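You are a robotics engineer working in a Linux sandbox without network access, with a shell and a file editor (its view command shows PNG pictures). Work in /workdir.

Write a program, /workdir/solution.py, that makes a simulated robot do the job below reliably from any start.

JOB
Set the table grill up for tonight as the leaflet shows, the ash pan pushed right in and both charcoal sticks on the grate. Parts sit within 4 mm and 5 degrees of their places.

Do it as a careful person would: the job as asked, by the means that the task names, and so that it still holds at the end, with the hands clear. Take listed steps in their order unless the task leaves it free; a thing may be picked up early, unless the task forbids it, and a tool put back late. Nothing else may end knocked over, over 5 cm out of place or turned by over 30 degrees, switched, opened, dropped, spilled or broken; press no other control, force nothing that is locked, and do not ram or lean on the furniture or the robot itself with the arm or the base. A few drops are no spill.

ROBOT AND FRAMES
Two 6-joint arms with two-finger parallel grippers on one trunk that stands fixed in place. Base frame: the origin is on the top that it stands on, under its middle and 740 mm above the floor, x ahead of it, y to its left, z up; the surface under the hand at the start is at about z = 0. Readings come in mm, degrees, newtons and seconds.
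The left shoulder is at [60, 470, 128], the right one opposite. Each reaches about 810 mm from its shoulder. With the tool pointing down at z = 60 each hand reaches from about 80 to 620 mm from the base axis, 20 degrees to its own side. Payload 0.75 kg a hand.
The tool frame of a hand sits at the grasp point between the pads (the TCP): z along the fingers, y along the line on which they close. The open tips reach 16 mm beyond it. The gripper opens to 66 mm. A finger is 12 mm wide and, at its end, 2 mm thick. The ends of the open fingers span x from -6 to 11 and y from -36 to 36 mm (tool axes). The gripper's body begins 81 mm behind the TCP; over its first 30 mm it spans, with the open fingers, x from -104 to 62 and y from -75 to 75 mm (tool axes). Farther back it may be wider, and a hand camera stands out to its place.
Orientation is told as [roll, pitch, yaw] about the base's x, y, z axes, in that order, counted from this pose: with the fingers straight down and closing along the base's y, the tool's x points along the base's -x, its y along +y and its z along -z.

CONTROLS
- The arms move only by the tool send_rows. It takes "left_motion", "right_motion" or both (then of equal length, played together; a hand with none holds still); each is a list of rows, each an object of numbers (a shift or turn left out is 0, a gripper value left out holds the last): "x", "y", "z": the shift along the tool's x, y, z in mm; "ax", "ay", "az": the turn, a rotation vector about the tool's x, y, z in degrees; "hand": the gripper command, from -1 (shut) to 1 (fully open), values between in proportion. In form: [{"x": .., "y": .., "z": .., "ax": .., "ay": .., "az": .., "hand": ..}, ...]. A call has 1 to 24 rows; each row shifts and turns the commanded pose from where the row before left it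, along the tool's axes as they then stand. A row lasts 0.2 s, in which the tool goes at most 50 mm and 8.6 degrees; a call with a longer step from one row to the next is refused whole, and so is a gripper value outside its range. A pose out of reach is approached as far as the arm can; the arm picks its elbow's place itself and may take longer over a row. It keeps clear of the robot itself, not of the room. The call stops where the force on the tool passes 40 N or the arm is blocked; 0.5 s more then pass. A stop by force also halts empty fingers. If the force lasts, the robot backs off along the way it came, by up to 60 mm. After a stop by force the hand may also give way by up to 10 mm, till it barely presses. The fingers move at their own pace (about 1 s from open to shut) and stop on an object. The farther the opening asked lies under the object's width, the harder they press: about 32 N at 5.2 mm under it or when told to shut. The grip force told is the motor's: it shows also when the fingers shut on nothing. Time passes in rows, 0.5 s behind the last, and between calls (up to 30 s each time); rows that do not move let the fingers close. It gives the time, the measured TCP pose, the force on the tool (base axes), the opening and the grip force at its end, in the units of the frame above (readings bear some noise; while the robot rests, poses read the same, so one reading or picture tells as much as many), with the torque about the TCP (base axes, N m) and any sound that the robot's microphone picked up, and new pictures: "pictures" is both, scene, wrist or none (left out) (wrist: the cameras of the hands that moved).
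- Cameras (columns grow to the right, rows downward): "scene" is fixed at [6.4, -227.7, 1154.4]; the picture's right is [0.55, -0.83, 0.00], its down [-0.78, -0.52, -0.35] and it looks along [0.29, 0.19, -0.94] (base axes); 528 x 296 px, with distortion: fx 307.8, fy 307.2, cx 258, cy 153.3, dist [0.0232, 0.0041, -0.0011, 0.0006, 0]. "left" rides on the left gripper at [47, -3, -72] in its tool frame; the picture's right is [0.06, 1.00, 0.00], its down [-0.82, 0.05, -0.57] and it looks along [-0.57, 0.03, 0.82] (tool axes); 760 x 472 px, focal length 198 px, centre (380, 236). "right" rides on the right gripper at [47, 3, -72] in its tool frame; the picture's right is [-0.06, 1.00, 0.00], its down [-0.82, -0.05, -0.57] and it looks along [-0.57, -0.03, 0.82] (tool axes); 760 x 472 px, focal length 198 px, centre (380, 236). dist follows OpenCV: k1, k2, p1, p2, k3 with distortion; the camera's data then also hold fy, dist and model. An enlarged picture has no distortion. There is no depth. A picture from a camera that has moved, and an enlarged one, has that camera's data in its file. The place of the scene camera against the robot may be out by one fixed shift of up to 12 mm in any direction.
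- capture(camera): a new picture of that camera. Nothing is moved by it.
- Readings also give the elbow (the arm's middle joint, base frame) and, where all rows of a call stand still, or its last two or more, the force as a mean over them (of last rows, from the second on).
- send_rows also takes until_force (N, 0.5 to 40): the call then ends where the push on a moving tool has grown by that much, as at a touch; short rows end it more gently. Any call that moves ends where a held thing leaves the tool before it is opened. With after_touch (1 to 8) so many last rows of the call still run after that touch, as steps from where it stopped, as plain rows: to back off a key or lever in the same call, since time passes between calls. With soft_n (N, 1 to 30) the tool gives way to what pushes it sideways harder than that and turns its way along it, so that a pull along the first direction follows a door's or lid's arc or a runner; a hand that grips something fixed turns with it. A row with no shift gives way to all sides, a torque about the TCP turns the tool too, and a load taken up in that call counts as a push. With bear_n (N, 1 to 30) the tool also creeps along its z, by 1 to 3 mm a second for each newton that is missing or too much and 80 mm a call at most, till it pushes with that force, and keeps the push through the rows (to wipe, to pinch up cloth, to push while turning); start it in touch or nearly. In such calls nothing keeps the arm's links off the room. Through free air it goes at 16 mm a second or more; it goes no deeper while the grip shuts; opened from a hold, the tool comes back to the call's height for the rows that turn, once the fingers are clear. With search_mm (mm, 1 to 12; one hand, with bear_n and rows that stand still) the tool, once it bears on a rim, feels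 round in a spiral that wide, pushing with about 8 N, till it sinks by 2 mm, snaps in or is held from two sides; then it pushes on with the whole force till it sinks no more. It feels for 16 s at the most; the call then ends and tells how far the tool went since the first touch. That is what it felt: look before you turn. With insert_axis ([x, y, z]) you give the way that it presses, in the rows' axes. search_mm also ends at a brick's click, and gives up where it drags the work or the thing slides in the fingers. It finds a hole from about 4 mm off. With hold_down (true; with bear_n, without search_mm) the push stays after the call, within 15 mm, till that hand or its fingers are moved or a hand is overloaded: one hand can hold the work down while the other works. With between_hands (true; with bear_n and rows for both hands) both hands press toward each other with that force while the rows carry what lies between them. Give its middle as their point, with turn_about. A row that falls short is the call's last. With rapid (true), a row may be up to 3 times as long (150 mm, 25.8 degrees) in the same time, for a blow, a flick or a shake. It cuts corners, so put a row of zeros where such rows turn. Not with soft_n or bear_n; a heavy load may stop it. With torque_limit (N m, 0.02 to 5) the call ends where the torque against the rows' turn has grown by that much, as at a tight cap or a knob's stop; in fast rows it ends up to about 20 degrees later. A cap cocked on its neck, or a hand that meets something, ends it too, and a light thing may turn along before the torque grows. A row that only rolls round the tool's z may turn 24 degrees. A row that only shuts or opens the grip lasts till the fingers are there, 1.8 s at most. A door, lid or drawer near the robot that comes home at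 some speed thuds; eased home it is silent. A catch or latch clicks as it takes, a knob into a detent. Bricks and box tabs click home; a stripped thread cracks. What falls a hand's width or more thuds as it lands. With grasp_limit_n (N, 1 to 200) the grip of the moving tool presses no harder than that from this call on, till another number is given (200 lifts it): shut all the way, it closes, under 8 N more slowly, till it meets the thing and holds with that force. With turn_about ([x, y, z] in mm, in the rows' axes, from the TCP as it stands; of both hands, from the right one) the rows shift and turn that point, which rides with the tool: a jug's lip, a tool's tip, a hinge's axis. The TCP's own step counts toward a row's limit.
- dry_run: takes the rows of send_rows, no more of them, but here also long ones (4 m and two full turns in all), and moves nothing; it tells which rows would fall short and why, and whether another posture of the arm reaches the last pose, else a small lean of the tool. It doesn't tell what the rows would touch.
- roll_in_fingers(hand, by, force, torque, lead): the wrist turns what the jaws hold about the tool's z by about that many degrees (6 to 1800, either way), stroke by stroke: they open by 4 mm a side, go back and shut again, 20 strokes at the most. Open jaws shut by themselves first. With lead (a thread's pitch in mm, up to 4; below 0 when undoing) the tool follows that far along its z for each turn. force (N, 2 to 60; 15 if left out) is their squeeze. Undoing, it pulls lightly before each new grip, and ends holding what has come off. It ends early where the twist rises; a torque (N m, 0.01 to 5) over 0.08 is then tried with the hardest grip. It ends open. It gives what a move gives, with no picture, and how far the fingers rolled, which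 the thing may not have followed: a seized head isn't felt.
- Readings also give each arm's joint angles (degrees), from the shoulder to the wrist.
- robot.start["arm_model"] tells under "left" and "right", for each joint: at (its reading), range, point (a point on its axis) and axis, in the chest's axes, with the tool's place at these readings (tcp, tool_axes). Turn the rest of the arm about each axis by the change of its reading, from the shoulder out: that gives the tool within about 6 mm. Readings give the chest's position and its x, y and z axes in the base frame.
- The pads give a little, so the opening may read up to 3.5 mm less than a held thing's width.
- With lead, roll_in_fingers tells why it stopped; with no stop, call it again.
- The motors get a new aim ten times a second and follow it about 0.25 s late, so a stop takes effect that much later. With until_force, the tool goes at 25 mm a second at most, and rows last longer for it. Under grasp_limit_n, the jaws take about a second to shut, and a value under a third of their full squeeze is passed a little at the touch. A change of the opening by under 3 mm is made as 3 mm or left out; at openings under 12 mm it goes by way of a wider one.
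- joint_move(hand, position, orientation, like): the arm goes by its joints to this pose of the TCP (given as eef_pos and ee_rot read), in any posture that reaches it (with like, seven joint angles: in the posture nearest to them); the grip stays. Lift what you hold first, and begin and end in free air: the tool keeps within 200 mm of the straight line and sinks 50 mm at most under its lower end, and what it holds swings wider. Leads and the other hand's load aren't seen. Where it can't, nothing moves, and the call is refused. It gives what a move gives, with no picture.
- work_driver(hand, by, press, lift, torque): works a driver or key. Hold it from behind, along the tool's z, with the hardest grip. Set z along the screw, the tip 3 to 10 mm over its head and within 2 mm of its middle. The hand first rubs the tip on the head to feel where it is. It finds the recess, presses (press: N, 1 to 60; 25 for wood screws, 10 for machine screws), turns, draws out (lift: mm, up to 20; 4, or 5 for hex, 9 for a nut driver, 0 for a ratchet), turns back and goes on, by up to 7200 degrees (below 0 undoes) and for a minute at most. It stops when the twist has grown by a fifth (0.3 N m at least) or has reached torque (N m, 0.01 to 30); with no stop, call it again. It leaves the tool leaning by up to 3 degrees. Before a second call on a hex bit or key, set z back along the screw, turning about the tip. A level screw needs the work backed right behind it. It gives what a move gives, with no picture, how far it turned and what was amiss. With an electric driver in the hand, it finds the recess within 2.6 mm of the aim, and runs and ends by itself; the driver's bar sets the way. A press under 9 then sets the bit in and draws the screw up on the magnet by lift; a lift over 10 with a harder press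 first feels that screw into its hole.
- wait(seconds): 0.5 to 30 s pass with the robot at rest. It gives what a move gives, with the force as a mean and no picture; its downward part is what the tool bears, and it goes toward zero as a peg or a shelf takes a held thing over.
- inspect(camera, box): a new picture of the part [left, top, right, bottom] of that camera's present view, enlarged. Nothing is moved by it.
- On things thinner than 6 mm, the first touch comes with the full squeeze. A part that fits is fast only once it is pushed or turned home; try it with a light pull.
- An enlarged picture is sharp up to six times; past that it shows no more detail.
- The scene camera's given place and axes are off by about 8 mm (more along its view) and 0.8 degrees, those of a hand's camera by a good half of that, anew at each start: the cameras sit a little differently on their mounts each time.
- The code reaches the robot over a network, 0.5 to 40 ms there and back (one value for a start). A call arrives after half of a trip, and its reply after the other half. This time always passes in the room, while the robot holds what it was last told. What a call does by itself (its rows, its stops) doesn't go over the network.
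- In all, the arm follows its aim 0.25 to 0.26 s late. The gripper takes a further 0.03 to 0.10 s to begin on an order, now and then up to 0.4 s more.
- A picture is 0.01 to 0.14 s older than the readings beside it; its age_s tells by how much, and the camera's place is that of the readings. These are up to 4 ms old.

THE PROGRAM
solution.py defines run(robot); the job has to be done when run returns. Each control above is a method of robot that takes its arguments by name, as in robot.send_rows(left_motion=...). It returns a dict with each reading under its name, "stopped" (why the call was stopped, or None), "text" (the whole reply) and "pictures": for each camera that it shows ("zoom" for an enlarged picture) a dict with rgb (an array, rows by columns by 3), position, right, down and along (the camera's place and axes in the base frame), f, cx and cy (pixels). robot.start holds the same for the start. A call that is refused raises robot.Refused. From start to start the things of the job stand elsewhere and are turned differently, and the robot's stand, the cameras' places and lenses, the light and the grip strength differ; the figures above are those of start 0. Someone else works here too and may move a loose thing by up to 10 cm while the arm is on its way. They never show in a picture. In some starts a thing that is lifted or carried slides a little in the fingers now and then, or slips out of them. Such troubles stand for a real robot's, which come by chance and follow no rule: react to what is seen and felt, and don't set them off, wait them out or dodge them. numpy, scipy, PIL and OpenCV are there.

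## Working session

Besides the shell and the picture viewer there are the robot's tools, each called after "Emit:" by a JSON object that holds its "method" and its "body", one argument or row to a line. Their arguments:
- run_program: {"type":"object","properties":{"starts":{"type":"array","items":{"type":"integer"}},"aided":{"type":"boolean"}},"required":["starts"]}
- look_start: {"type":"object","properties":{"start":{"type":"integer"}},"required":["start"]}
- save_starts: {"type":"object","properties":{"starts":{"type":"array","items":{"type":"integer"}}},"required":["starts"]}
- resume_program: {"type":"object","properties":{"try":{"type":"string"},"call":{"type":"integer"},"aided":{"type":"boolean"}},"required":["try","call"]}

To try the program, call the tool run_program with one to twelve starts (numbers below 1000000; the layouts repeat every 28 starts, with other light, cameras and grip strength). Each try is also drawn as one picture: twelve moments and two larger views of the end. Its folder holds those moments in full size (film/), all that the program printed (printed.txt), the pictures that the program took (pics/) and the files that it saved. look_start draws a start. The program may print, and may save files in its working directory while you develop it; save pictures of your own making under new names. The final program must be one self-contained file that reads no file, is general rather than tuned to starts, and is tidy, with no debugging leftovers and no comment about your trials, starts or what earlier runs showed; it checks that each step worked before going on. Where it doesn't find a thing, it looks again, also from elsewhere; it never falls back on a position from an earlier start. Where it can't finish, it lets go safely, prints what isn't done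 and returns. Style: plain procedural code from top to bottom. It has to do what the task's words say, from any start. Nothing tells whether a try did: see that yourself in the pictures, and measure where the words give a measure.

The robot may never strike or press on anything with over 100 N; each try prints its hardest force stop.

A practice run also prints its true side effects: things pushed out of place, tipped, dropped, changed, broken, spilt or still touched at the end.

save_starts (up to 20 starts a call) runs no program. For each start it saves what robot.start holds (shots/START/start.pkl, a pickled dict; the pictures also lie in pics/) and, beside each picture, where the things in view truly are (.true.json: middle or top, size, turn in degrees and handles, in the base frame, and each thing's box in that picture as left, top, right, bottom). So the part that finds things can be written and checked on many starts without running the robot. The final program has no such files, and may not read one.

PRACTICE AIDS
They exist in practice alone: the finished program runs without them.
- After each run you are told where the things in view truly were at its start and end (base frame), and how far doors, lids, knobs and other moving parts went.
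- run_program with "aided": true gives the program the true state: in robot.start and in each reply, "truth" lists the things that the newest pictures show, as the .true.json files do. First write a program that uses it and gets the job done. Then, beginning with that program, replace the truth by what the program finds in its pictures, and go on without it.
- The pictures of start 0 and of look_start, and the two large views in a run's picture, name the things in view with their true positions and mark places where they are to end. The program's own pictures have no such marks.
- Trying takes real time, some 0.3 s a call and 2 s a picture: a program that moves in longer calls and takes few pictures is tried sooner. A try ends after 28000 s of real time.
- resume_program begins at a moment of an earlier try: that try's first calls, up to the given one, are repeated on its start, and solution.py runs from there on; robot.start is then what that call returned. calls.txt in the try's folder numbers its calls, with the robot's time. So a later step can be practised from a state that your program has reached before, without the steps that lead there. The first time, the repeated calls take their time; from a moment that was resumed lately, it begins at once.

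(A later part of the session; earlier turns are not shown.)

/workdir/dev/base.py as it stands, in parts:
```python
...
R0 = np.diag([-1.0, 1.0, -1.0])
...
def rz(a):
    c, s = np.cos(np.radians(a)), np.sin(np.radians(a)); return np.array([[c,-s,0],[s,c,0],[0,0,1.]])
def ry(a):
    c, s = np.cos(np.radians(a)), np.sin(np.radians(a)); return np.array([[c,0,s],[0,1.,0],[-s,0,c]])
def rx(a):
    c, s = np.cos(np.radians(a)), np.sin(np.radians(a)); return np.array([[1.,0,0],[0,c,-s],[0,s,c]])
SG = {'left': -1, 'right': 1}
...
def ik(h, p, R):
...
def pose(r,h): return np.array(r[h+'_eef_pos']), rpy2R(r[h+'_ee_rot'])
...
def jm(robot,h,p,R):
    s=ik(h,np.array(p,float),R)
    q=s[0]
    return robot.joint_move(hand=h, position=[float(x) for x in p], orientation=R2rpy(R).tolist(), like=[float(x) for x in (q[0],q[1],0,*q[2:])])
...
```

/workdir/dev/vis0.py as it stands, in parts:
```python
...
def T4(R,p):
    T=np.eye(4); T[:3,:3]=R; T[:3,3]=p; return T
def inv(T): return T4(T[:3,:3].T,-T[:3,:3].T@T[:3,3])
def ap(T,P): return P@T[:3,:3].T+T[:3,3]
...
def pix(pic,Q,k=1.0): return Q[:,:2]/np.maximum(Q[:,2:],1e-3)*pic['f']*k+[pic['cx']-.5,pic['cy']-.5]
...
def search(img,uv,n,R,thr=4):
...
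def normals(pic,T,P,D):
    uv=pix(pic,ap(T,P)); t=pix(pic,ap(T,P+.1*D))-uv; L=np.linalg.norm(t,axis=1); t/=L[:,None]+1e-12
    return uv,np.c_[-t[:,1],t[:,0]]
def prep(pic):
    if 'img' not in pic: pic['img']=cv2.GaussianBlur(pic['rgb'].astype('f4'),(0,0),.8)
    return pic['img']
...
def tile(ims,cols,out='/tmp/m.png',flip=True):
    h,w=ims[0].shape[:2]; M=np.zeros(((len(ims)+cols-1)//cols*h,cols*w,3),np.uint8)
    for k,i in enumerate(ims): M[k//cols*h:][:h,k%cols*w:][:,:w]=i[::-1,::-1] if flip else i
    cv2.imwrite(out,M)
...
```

View /tmp/m.png

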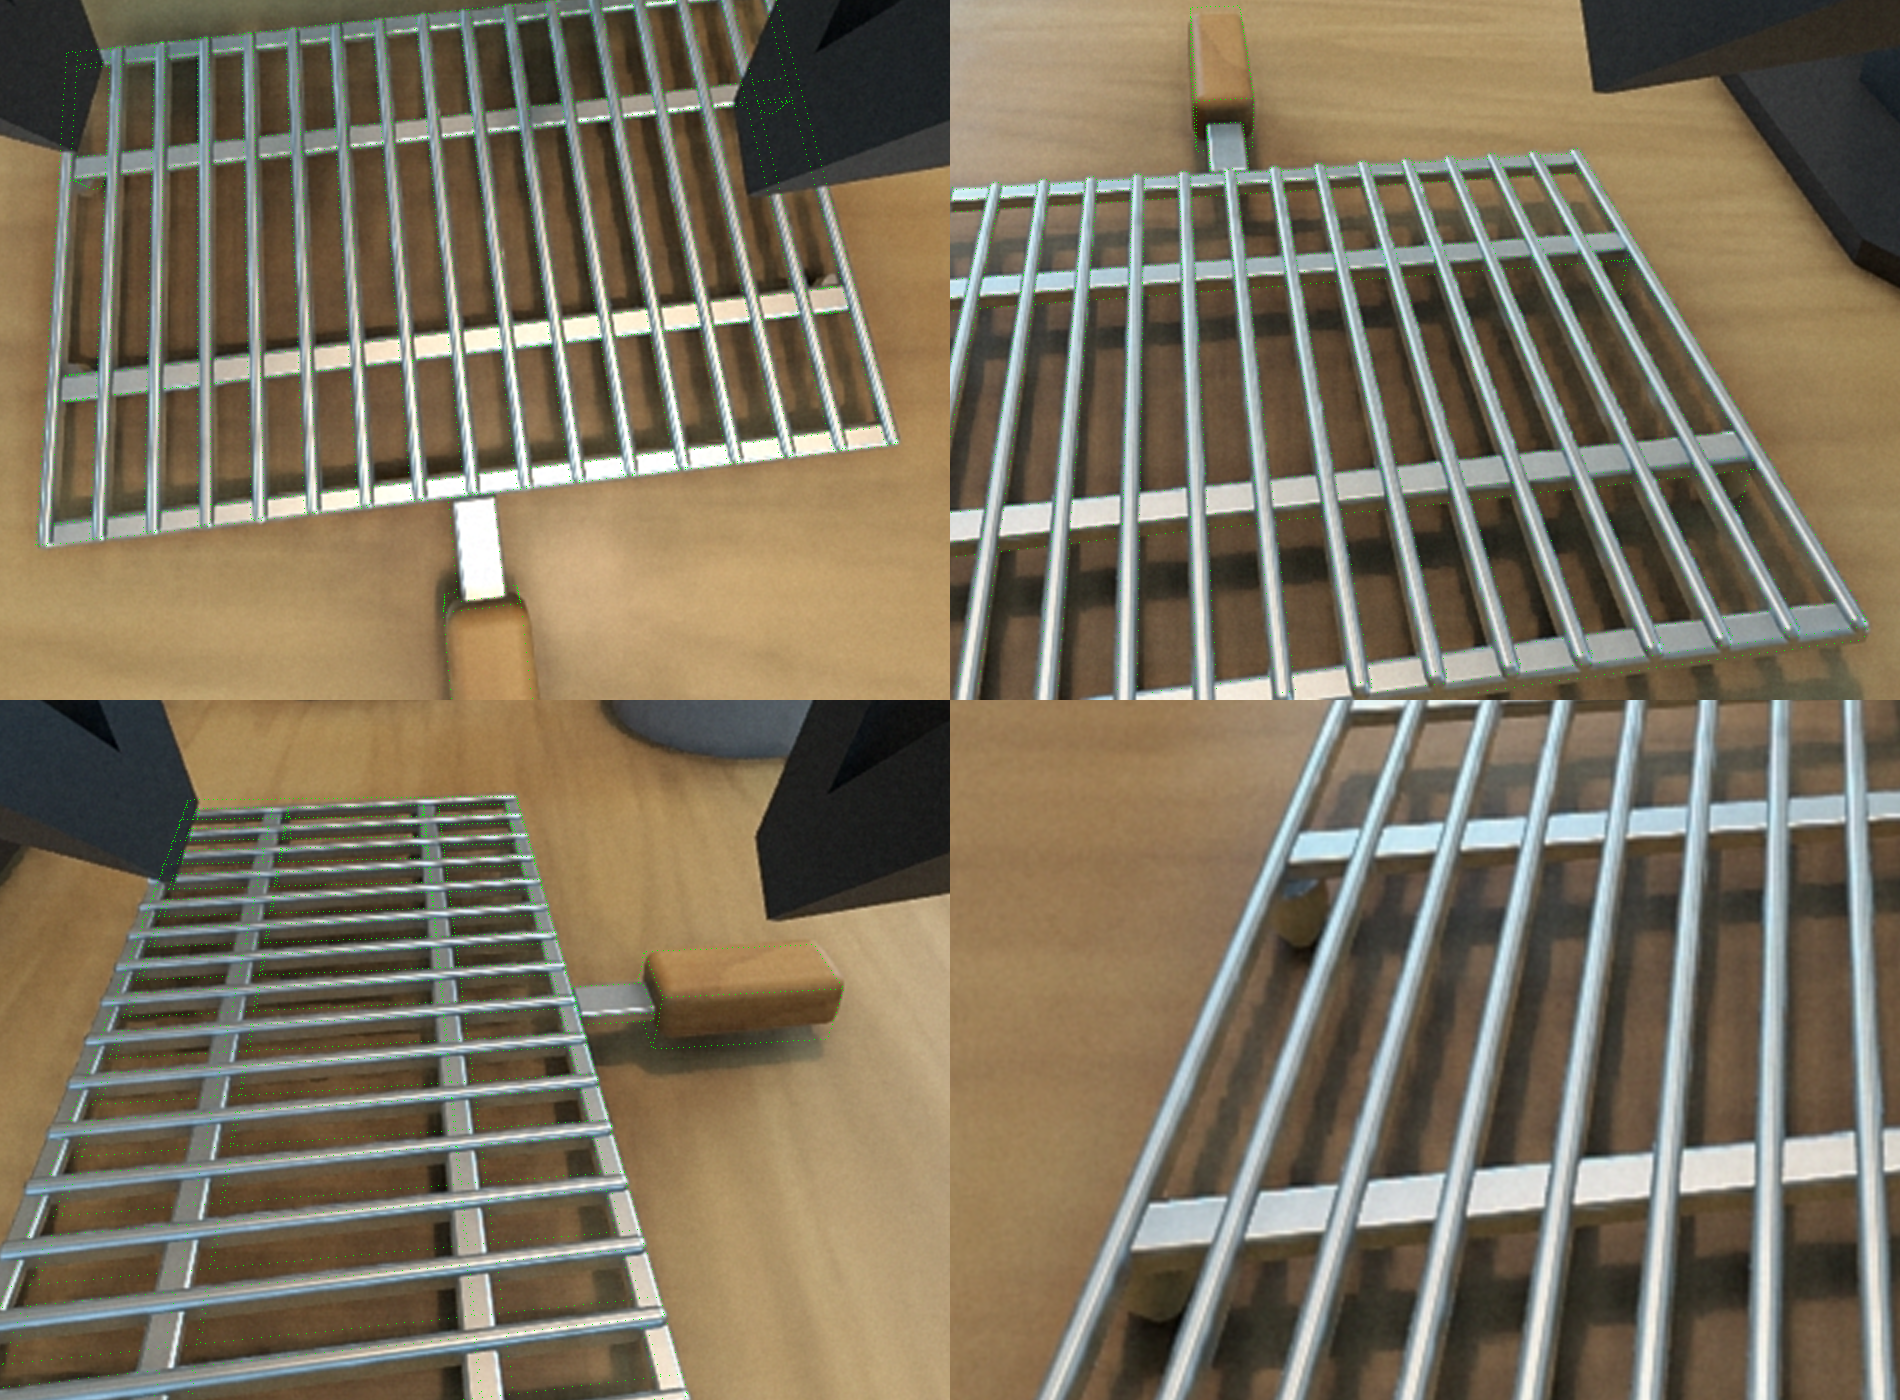

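```bash
cd /workdir; cat dev/base.py > solution.py; cat >> solution.py <<'E'
def pack(pic):
    p=dict(pic); p['rgb']=cv2.imencode('.png',pic['rgb'])[1]; return p
def run(robot):
    rng=np.random.default_rng(1)
    T=[t for t in robot.start['truth'] if 'body' in t['name']][0]
    B=np.array(T['centre']); D=[]; G=[]
    park={'left':([150,620,330],rz(60)@R0),'right':([300,-520,330],R0)}
    for h in park: jm(robot,h,*park[h])
    for h in ('right','left'):
        for hand in (1,.4,-.3,-1,1):
            r=robot.send_rows(**{h+'_motion':[dict(hand=hand)]},pictures='wrist')
            z=robot.inspect(camera=h,box=[228,140,532,329])['pictures']['zoom'] if hand in (.4,-.3) else None
            G.append((h,r[h+'_gripper_width'],pose(r,h),pack(r['pictures'][h]),z and pack(z)))
        n=0
        while n<22:
            az=rng.uniform(-180,180); tilt=rng.uniform(-25,50)
            R=rz(az)@ry(-tilt)@rx(rng.normal()*10)@R0
            d=R@np.array([-np.sin(np.radians(8)),rng.normal()*.15,1.]); d/=np.linalg.norm(d)
            C=B+[0,0,40]-d*rng.uniform(190,330); p=C-R@[47,0,-72]
            s=ik(h,p,R)
            if not s or p[2]<215 or p[0]<130 or p[0]>520 or (p-R[:,2]*200)[0]<110: continue
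            try: r=jm(robot,h,p,R)
            except robot.Refused as e: continue
            for k in range(2 if n%4==0 else 1):
                if k: r=robot.send_rows(**{h+'_motion':[dict(x=rng.normal()*10,y=rng.normal()*10,z=-15,az=rng.normal()*3,ax=rng.normal()*2,ay=rng.normal()*2)]})
                pic=robot.capture(camera=h)['pictures'][h]
                D.append((h,k,{k:v for k,v in r.items() if k.startswith(h)},pack(pic),(p,R)))
            n+=1
        jm(robot,h,*park[h])
    pickle.dump((T,D,G),open('cal.pkl','wb'))
E
```

```text
(no output)
```

Emit:
{"method": "run_program", "body": {
  "starts": [5,11,48],
  "aided": true
}}

```text
start 5: the program ran to its end; ended at 132 s after 130 calls; force stops 0; side effects: none; picture: runs/008_start5/film.png
truly, at the start (base frame, mm): table grill body middle [297.0, -35.0, 73.0], turned -28.0 degrees; ash pan middle [239.0, -341.0, 17.0], turned -87.0 degrees; fire grate middle [454.0, 255.0, 20.0], turned -86.0 degrees; charcoal stick middle [181.0, -207.0, 16.0], turned -68.0 degrees; steel rail middle [357.0, -375.0, 7.0], turned -92.0 degrees; charcoal stick middle [260.0, -477.0, 16.0], turned 48.0 degrees; steel rail middle [396.0, -368.0, 7.0], turned -93.0 degrees; wind guard middle [493.0, -325.0, 30.0], turned -102.0 degrees; grill rack middle [210.0, 252.0, 12.0], turned -70.0 degrees; leaflet middle [629.0, 330.0, 133.0], turned -90.0 degrees
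truly, at the end (base frame, mm): table grill body middle [297.0, -35.0, 73.0], turned -28.0 degrees; ash pan middle [239.0, -341.0, 17.0], turned -87.0 degrees; fire grate middle [454.0, 255.0, 20.0], turned -86.0 degrees; charcoal stick middle [181.0, -207.0, 16.0], turned -68.0 degrees; steel rail middle [357.0, -375.0, 7.0], turned -92.0 degrees; charcoal stick middle [260.0, -477.0, 16.0], turned 48.0 degrees; steel rail middle [396.0, -368.0, 7.0], turned -93.0 degrees; wind guard middle [493.0, -325.0, 30.0], turned -102.0 degrees; grill rack middle [210.0, 252.0, 12.0], turned -70.0 degrees

start 11: the program ran to its end; ended at 121 s after 130 calls; force stops 0; side effects: none; picture: runs/008_start11/film.png
truly, at the start (base frame, mm): table grill body middle [389.0, -17.0, 73.0], turned 179.0 degrees; ash pan middle [247.0, -336.0, 17.0], turned -99.0 degrees; fire grate middle [495.0, 236.0, 20.0], turned -87.0 degrees; charcoal stick middle [437.0, -267.0, 16.0], turned 5.0 degrees; steel rail middle [162.0, -141.0, 7.0], turned 127.0 degrees; charcoal stick middle [404.0, -374.0, 16.0], turned -13.0 degrees; steel rail middle [281.0, -549.0, 7.0], turned -162.0 degrees; wind guard middle [576.0, -327.0, 30.0], turned -105.0 degrees; grill rack middle [229.0, 258.0, 12.0], turned 9.0 degrees; leaflet middle [679.0, 280.0, 133.0], turned -90.0 degrees
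truly, at the end (base frame, mm): table grill body middle [389.0, -17.0, 73.0], turned 179.0 degrees; ash pan middle [247.0, -336.0, 17.0], turned -99.0 degrees; fire grate middle [495.0, 236.0, 20.0], turned -87.0 degrees; charcoal stick middle [437.0, -267.0, 16.0], turned 5.0 degrees; steel rail middle [162.0, -141.0, 7.0], turned 127.0 degrees; charcoal stick middle [404.0, -374.0, 16.0], turned -13.0 degrees; steel rail middle [281.0, -549.0, 7.0], turned -162.0 degrees; wind guard middle [576.0, -327.0, 30.0], turned -105.0 degrees; grill rack middle [229.0, 258.0, 12.0], turned 9.0 degrees

start 48: the program crashed; ended at 48 s after 52 calls; force stops 0; side effects: none; picture: runs/008_start48/film.png
truly, at the start (base frame, mm): table grill body middle [320.0, -54.0, 73.0], turned -6.0 degrees; ash pan middle [222.0, -344.0, 17.0], turned -87.0 degrees; fire grate middle [438.0, 233.0, 20.0], turned -97.0 degrees; charcoal stick middle [97.0, -119.0, 16.0], turned -78.0 degrees; steel rail middle [447.0, -319.0, 7.0], turned 92.0 degrees; charcoal stick middle [263.0, -513.0, 16.0], turned 145.0 degrees; steel rail middle [383.0, -369.0, 7.0], turned -78.0 degrees; wind guard middle [580.0, -235.0, 30.0], turned -100.0 degrees; grill rack middle [225.0, 243.0, 12.0], turned 53.0 degrees; leaflet middle [629.0, 330.0, 133.0], turned -90.0 degrees
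truly, at the end (base frame, mm): table grill body middle [320.0, -54.0, 73.0], turned -6.0 degrees; ash pan middle [222.0, -344.0, 17.0], turned -87.0 degrees; fire grate middle [438.0, 233.0, 20.0], turned -97.0 degrees; charcoal stick middle [97.0, -119.0, 16.0], turned -78.0 degrees; steel rail middle [447.0, -319.0, 7.0], turned 92.0 degrees; charcoal stick middle [263.0, -513.0, 16.0], turned 145.0 degrees; steel rail middle [383.0, -369.0, 7.0], turned -78.0 degrees; wind guard middle [580.0, -235.0, 30.0], turned -100.0 degrees; grill rack middle [225.0, 243.0, 12.0], turned 53.0 degrees
Traceback (most recent call last):
  File "solution.py", line 87, in run
    if k: r=robot.send_rows(**{h+'_motion':[dict(x=rng.normal()*10,y=rng.normal()*10,z=-15,az=rng.normal()*3,ax=rng.normal()*2,ay=rng.normal()*2)]})
            ~~~~~~~~~~~~~~~^^^^^^^^^^^^^^^^^^^^^^^^^^^^^^^^^^^^^^^^^^^^^^^^^^^^^^^^^^^^^^^^^^^^^^^^^^^^^^^^^^^^^^^^^^^^^^^^^^^^^^^^^^^^^^^^^^^^^^^^^
Refused: row 1 steps farther than a row can; nothing moved
```

```bash
cd /workdir; ls -l --time-style=full-iso runs/*/cal.pkl runs/*/solution.py
```

```text
-rw-r--r-- 1 agent agent     1008 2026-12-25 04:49:15.594080759 +0000 runs/004_start1/solution.py
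-rw-r--r-- 1 agent agent     1200 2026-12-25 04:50:13.991175748 +0000 runs/005_start1/solution.py
-rw-r--r-- 1 agent agent     4903 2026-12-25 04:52:14.204274303 +0000 runs/006_start10/solution.py
-rw-r--r-- 1 agent agent     4575 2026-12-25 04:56:46.284164216 +0000 runs/007_start10/solution.py
-rw-r--r-- 1 agent agent 38200164 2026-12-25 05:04:32.142460523 +0000 runs/008_start11/cal.pkl
-rw-r--r-- 1 agent agent     4827 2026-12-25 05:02:00.017245086 +0000 runs/008_start11/solution.py
-rw-r--r-- 1 agent agent     4827 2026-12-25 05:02:01.943626821 +0000 runs/008_start48/solution.py
-rw-r--r-- 1 agent agent 35962602 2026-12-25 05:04:42.270460893 +0000 runs/008_start5/cal.pkl
-rw-r--r-- 1 agent agent     4827 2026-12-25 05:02:02.290609801 +0000 runs/008_start5/solution.py
```

```bash
cd /workdir/dev; cat >> vis0.py <<'E'
def unpack(p):
    if p is None: return None
    p=dict(p); p['rgb']=cv2.imdecode(p['rgb'],1); return p
E
python3 - <<'E'
from vis0 import *
T,D,G=pickle.load(open('../runs/008_start5/cal.pkl','rb'))
print([(g[0],g[1]) for g in G])
g=lambda p:(255*(unpack(p)['rgb'][:,:,::-1]/255)**.55).astype('u1')
tile([g(G[0][3]),g(G[1][3]),g(G[2][3]),g(G[3][3]),g(G[1][4]),g(G[2][4])],2,flip=False)
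E
```

```text
[('right', 66.0), ('right', 46.0), ('right', 23.1), ('right', 0.0), ('right', 66.0), ('left', 66.0), ('left', 46.0), ('left', 23.1), ('left', 0.0), ('left', 66.0)]
```

View /tmp/m.png

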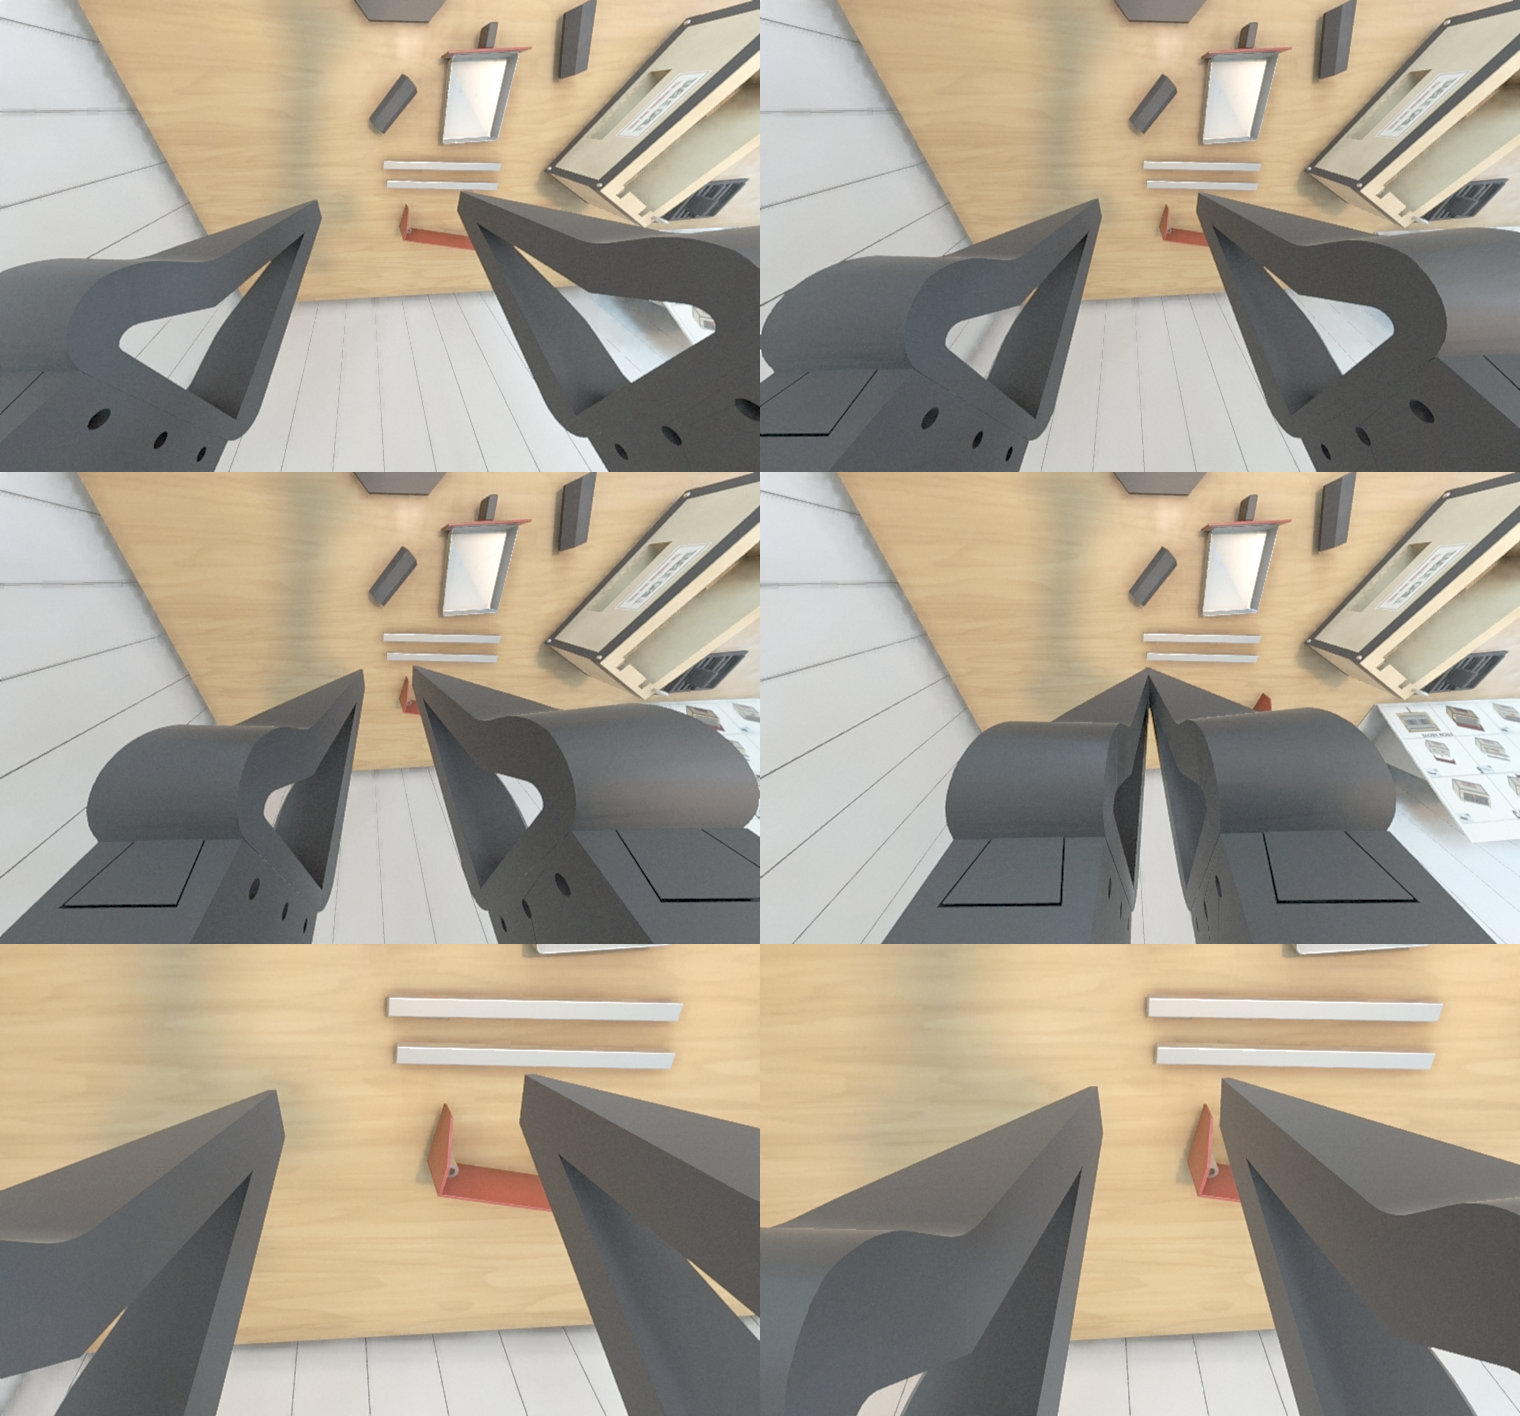

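```bash
cd /workdir/dev; python3 - <<'E'
from vis0 import *
from scipy.optimize import least_squares
T,D,G=pickle.load(open('../runs/008_start5/cal.pkl','rb'))
Rc=np.array([[-0.0595,0.9982,0],[-0.817,-0.0487,-0.5745],[-0.5735,-0.0342,0.8186]]).T
z=G[1][4]; w=G[1][3]; print(z['f'],z['cx'],z['cy'])
W=[66,46,23.1,0]
pts={'A':[(0,0,-1,317,200),(0,0,1,461,192),(1,1,-1,276,146),(1,1,1,525,131),(2,1,-1,338,143),(2,1,1,462,134)],
'A2':[(1,1,-1,268,146),(1,1,1,533,130),(2,1,-1,331,142),(2,1,1,469,134)],
'B':[(1,1,-1,285,192),(1,1,1,520,180),(2,1,-1,343,189),(2,1,1,460,183)],
'C':[(1,1,-1,252,228),(1,1,1,559,210),(2,1,-1,322,223),(2,1,1,487,214)],
'D':[(0,0,-1,237,418),(1,0,-1,274,418),(1,0,1,536,413),(2,0,-1,322,417),(2,0,1,482,414)],
'E':[(0,0,-1,228,440),(0,0,1,589,436),(1,0,-1,268,440),(1,0,1,548,438),(2,0,-1,316,439),(2,0,1,490,438)],
'F':[(0,0,-1,207,262),(0,0,1,582,244),(1,1,-1,60,298),(2,1,-1,198,293),(2,1,1,632,270)],
'G basefront inner':[(2,0,-1,243,368),(2,0,1,563,358),(1,0,1,676,357),(1,0,-1,153,368),(3,0,-1,346,366),(3,0,1,458,360)],
'H basefront outer':[(2,0,-1,99,368),(3,0,-1,199,366),(3,0,1,627,357),(2,0,1,750,356)],
'I bulge outer':[(2,0,-1,235,253),(3,0,-1,291,250),(3,0,1,504,239),(2,0,1,573,235)],
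'J hole front':[(0,0,-1,215,305),(0,0,1,584,292),(1,0,-1,260,305),(1,0,1,530,294)],
}
def res(x):
    r=[]
    for i,(k,v) in enumerate(pts.items()):
        for wi,zz,s,u,vv in v:
            P=x[1+3*i:4+3*i]*[1,s,1]+[0,s*W[wi]/2,0]
            Q=(P-[47.5,3+x[0],-71.7])@Rc
            r+=list(pix(z if zz else w,Q[None])[0]-[u,vv])
    return np.array(r)
s=least_squares(res,np.r_[0,np.tile([0,0,-10.],len(pts))],loss='soft_l1')
print(s.x[0]); 
for i,k in enumerate(pts): print(k,s.x[1+3*i:4+3*i])
print(s.fun)
E
```

```text
494.9 380.0 239.7
-4.314796033455289
A [10.68 -0.35 12.25]
A2 [11.26  0.78 11.27]
B [ 0.99 -0.32 12.14]
C [ 4.31  1.71 -4.64]
D [-14.33   7.37 -57.82]
E [-16.81   8.36 -61.26]
F [ 21.11   6.48 -40.42]
G basefront inner [ 22.55   6.54 -61.57]
H basefront outer [ 24.75  22.16 -62.4 ]
I bulge outer [ 26.39  18.34 -44.51]
J hole front [ 10.8    7.3  -44.03]
[-0.92 -0.73 -0.82 -0.75 -0.92 -0.27 -0.31  0.84 -0.65 -0.74 -1.21  1.39 -0.61 -0.61 -0.23  0.6  -0.6  -0.12 -1.02  0.21 -1.13  0.18 -0.57 -0.16 -0.38  0.1
 -0.76 -0.01 -0.36 -1.71 -0.12  0.89 -0.34 -0.22 -0.46  0.51 -2.8   0.39  0.53 -0.32 -3.51  0.14 -0.57 -0.14  0.09  0.03 -1.6   0.91 -0.22 -0.03 -0.13  0.34
 -5.49 -1.4   0.1   0.69  0.41 -0.69  0.28 -0.81 10.58 -0.43  4.42  0.08  0.37 -1.04  5.4   1.89  5.99 -0.96  4.91  0.54  0.46 -1.35  2.04  1.55  1.02 -1.57
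  4.27  1.36 -1.59  2.41  0.09  1.69 -0.11 -0.76 -0.7  -3.04 -8.44 -0.6  -0.78 -0.6  -1.67  0.41 -0.59  1.11  2.83  0.83  0.49  0.01  0.86 -0.79  6.42 -0.17]
```

```bash
cd /workdir/dev; cat > m_fing.py <<'E'
from vis0 import *
from scipy.optimize import least_squares
def nominal(h):
    s=SG[h]; R=np.array([[-0.0597*s,0.9982,0],[-0.817,-0.0487*s,-0.5745],[-0.5735,-0.0343*s,0.8186]]).T
    u,_,v=np.linalg.svd(R); return T4(u@v,[47.5,2.85*s,-71.6])
# lines: (start, end)
p0=np.array([[6.6,1.1,15.5],[20,16,-32],[6.2,0,16],[-3.5,0,16],[-3.5,0,16],[-19.5,7.6,-50]])
def lines(p,w):
    P=[];Dn=[]
    for s in(-1,1):
        for i,(n,a,b) in enumerate(((24,.04,.8),(8,.2,.8),(30,.04,.95))):
            A,B=p[2*i]*[1,s,1]+[0,s*w/2,0],p[2*i+1]*[1,s,1]+[0,s*w/2,0]
            t=np.linspace(a,b,n)[:,None]; P.append(A+t*(B-A)); Dn.append(np.tile((B-A)/np.linalg.norm(B-A),(n,1)))
    return np.vstack(P),np.vstack(Dn)
groups=[]
for s in (5,11):
    T,D,G=pickle.load(open(f'../runs/008_start{s}/cal.pkl','rb'))
    for h in SG: groups.append((h,[(g[1],unpack(q)) for g in G if g[0]==h and g[1]>10 for q in g[3:] if q]))
for s in range(40):
    d=pickle.load(open(f'../shots/{s}/start.pkl','rb'))
    for h in SG: groups.append((h,[(d[h+'_gripper_width'],d['pictures'][h])]))
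def cam(h,x): 
    C=nominal(h); return inv(T4(Rot.from_rotvec(x[3:]).as_matrix()@C[:3,:3],C[:3,3]+x[:3]))
def init(h,w,pic,p):
    img=prep(pic).mean(2); g=np.mgrid[-9:9.1:1,-9:9.1:1,-9:9.1:1].reshape(3,-1).T
    P,Dn=lines(p,w); T=cam(h,np.zeros(6)); uv,n=normals(pic,T,P,Dn)
    c=pix(pic,ap(T,np.array([[2,-w/2-3,0],[2,w/2+3,0]]))); 
    sg=np.sign(((np.repeat(c,len(P)//2,0)-uv)*n).sum(1))[:,None]; n=n*sg
    Q=ap(T,(P[None]-g[:,None]).reshape(-1,3)); u=pix(pic,Q).reshape(len(g),-1,2)
    f=lambda u:cv2.remap(img,u[...,0].astype('f4'),u[...,1].astype('f4'),1)
    sc=np.clip(f(u-2*n)-f(u+2*n),-30,30).mean(1); return np.r_[g[sc.argmax()],0,0,0]
p=p0.copy(); X=[init(h,*v[0],p) for h,v in groups]
for R in (6,5,4,3,3,2,2,2):
    A=[];b=[];w=[];nx=18+6*len(X); H=np.zeros((nx,nx)); g=np.zeros(nx); rs=[]
    for gi,(h,v) in enumerate(groups):
        for ww,pic in v:
            P,Dn=lines(p,ww); T=cam(h,X[gi]); uv,n=normals(pic,T,P,Dn); o,wt=search(prep(pic),uv,n,R)
            J=np.zeros((len(P),24))
            for k in range(18):
                e=np.zeros(18);e[k]=.01; J[:,k]=((pix(pic,ap(T,lines(p+e.reshape(6,3),ww)[0]))-uv)*n).sum(1)/.01
            for k in range(6):
                e=np.zeros(6);e[k]=1e-4; J[:,18+k]=((pix(pic,ap(cam(h,X[gi]+e),P))-uv)*n).sum(1)/1e-4
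            W=wt/(1+(o/(R*.4))**2)**2; ix=np.r_[0:18,18+6*gi:24+6*gi]; H[np.ix_(ix,ix)]+=(J*W[:,None]).T@J; g[ix]+=(J*W[:,None]).T@o; rs.append(np.median(np.abs(o)))
    pr=np.r_[np.ones(18)*.05,np.tile([.05]*3+[1/np.radians(.4)**2]*3,len(X))]
    x=np.linalg.solve(H+np.diag(pr),g-pr*np.r_[np.zeros(18),np.ravel(X)]); p=p+x[:18].reshape(6,3); X=np.array(X)+x[18:].reshape(-1,6)
    m=X[4:,:3].mean(0)*[1,0,1]; X[:,:3]-=m; p-=m
print(p); print(np.round(rs,2)); X[:,3:]=np.degrees(X[:,3:]); print(X[:14]); print(X[4::2].mean(0),X[5::2].mean(0),X.std(0),np.linalg.norm(X[:,:3],axis=1).round(1))
E
python3 m_fing.py
```

```text
[[  8.13   2.41  15.43]
 [ 17.43  22.89 -31.23]
 [  6.76  -0.13  16.08]
 [ -2.95  -0.24  15.64]
 [ -1.93  -0.1   14.93]
 [-25.69   6.58 -49.48]]
[0.1  0.1  0.14 0.1  0.18 0.08 0.05 0.07 0.21 0.09 0.27 0.06 0.11 0.14 0.35 0.21 0.23 0.11 0.09 0.09 0.35 0.12 0.28 0.09 0.07 0.11 0.09 0.06 0.07 0.05 0.08
 0.09 0.06 0.07 0.16 0.07 0.04 0.06 0.11 0.06 0.21 0.05 0.07 0.09 0.06 0.07 0.31 0.06 0.05 0.1  0.08 0.06 0.08 0.04 0.15 0.05 0.07 0.08 0.09 0.08 0.08 0.04
 0.06 0.06 0.21 0.08 0.06 0.11 0.09 0.05 0.06 0.06 0.07 0.08 0.04 0.04 1.75 0.06 0.09 0.07 0.09 0.07 0.07 0.04 0.18 0.07 0.07 0.05 0.18 0.06 0.16 0.05 0.07
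 0.06 0.15 0.05 0.13 0.05 0.07 0.06 0.07 0.06 0.24 0.07]
[[ 2.26 -2.72 -3.83  0.23 -0.15 -0.53]
 [-2.86 -3.29  2.05  0.38  0.52  0.38]
 [ 6.37  0.51 -5.97  0.03  0.08  0.01]
 [ 1.99 -0.63 -3.2  -0.07 -0.2   0.64]
 [ 1.09 -3.34 -5.6  -0.37  0.1   0.26]
 [ 3.94 -1.65  3.74  0.33 -0.21  0.22]
 [-4.89 -2.78  1.01 -0.17 -0.29 -0.43]
 [-8.1  -0.88  4.94  0.19  0.33 -0.27]
 [-8.62 -0.99  8.19 -0.3   0.27 -0.35]
 [ 3.07  2.36 -1.79 -0.07  0.24  0.16]
 [-3.   -1.49 -1.54 -0.17 -0.09  0.16]
 [-0.76  2.87 -0.72  0.07 -0.3   0.31]
 [-1.11 -3.67 -2.18  0.14  0.17 -0.01]
 [ 1.42 -1.17 -2.85  0.15 -0.06 -0.15]]
[ 0.3  -1.14 -0.48 -0.09  0.01 -0.03] [-0.3  -0.48  0.48  0.13 -0.01  0.08] [3.8  2.84 4.39 0.23 0.2  0.27] [ 5.2  4.8  8.7  3.8  6.6  5.7  5.7  9.5 11.9  4.3  3.7  3.1  4.4  3.4  9.3  4.9  7.6  6.5  5.4  6.9  7.6  4.7  4.5  0.4  6.5  5.5  4.2  3.7  3.9  3.2  7.9
 10.2  7.6  5.6  4.1  3.8  8.1  9.2  4.2  9.2  7.4  3.5  2.7  5.5  1.9  2.7  2.9  9.8  6.1  4.5  5.1 10.7  4.1  3.7  5.   5.5 10.9  6.9  5.8  5.4  2.2  7.6
 12.4  5.1  9.6  9.2  7.5  5.6 11.3 10.2  7.1  6.1  8.5  5.2  6.4  4.7  4.6  6.8  3.3  2.5  7.6  7.2  4.7  4.7]
```

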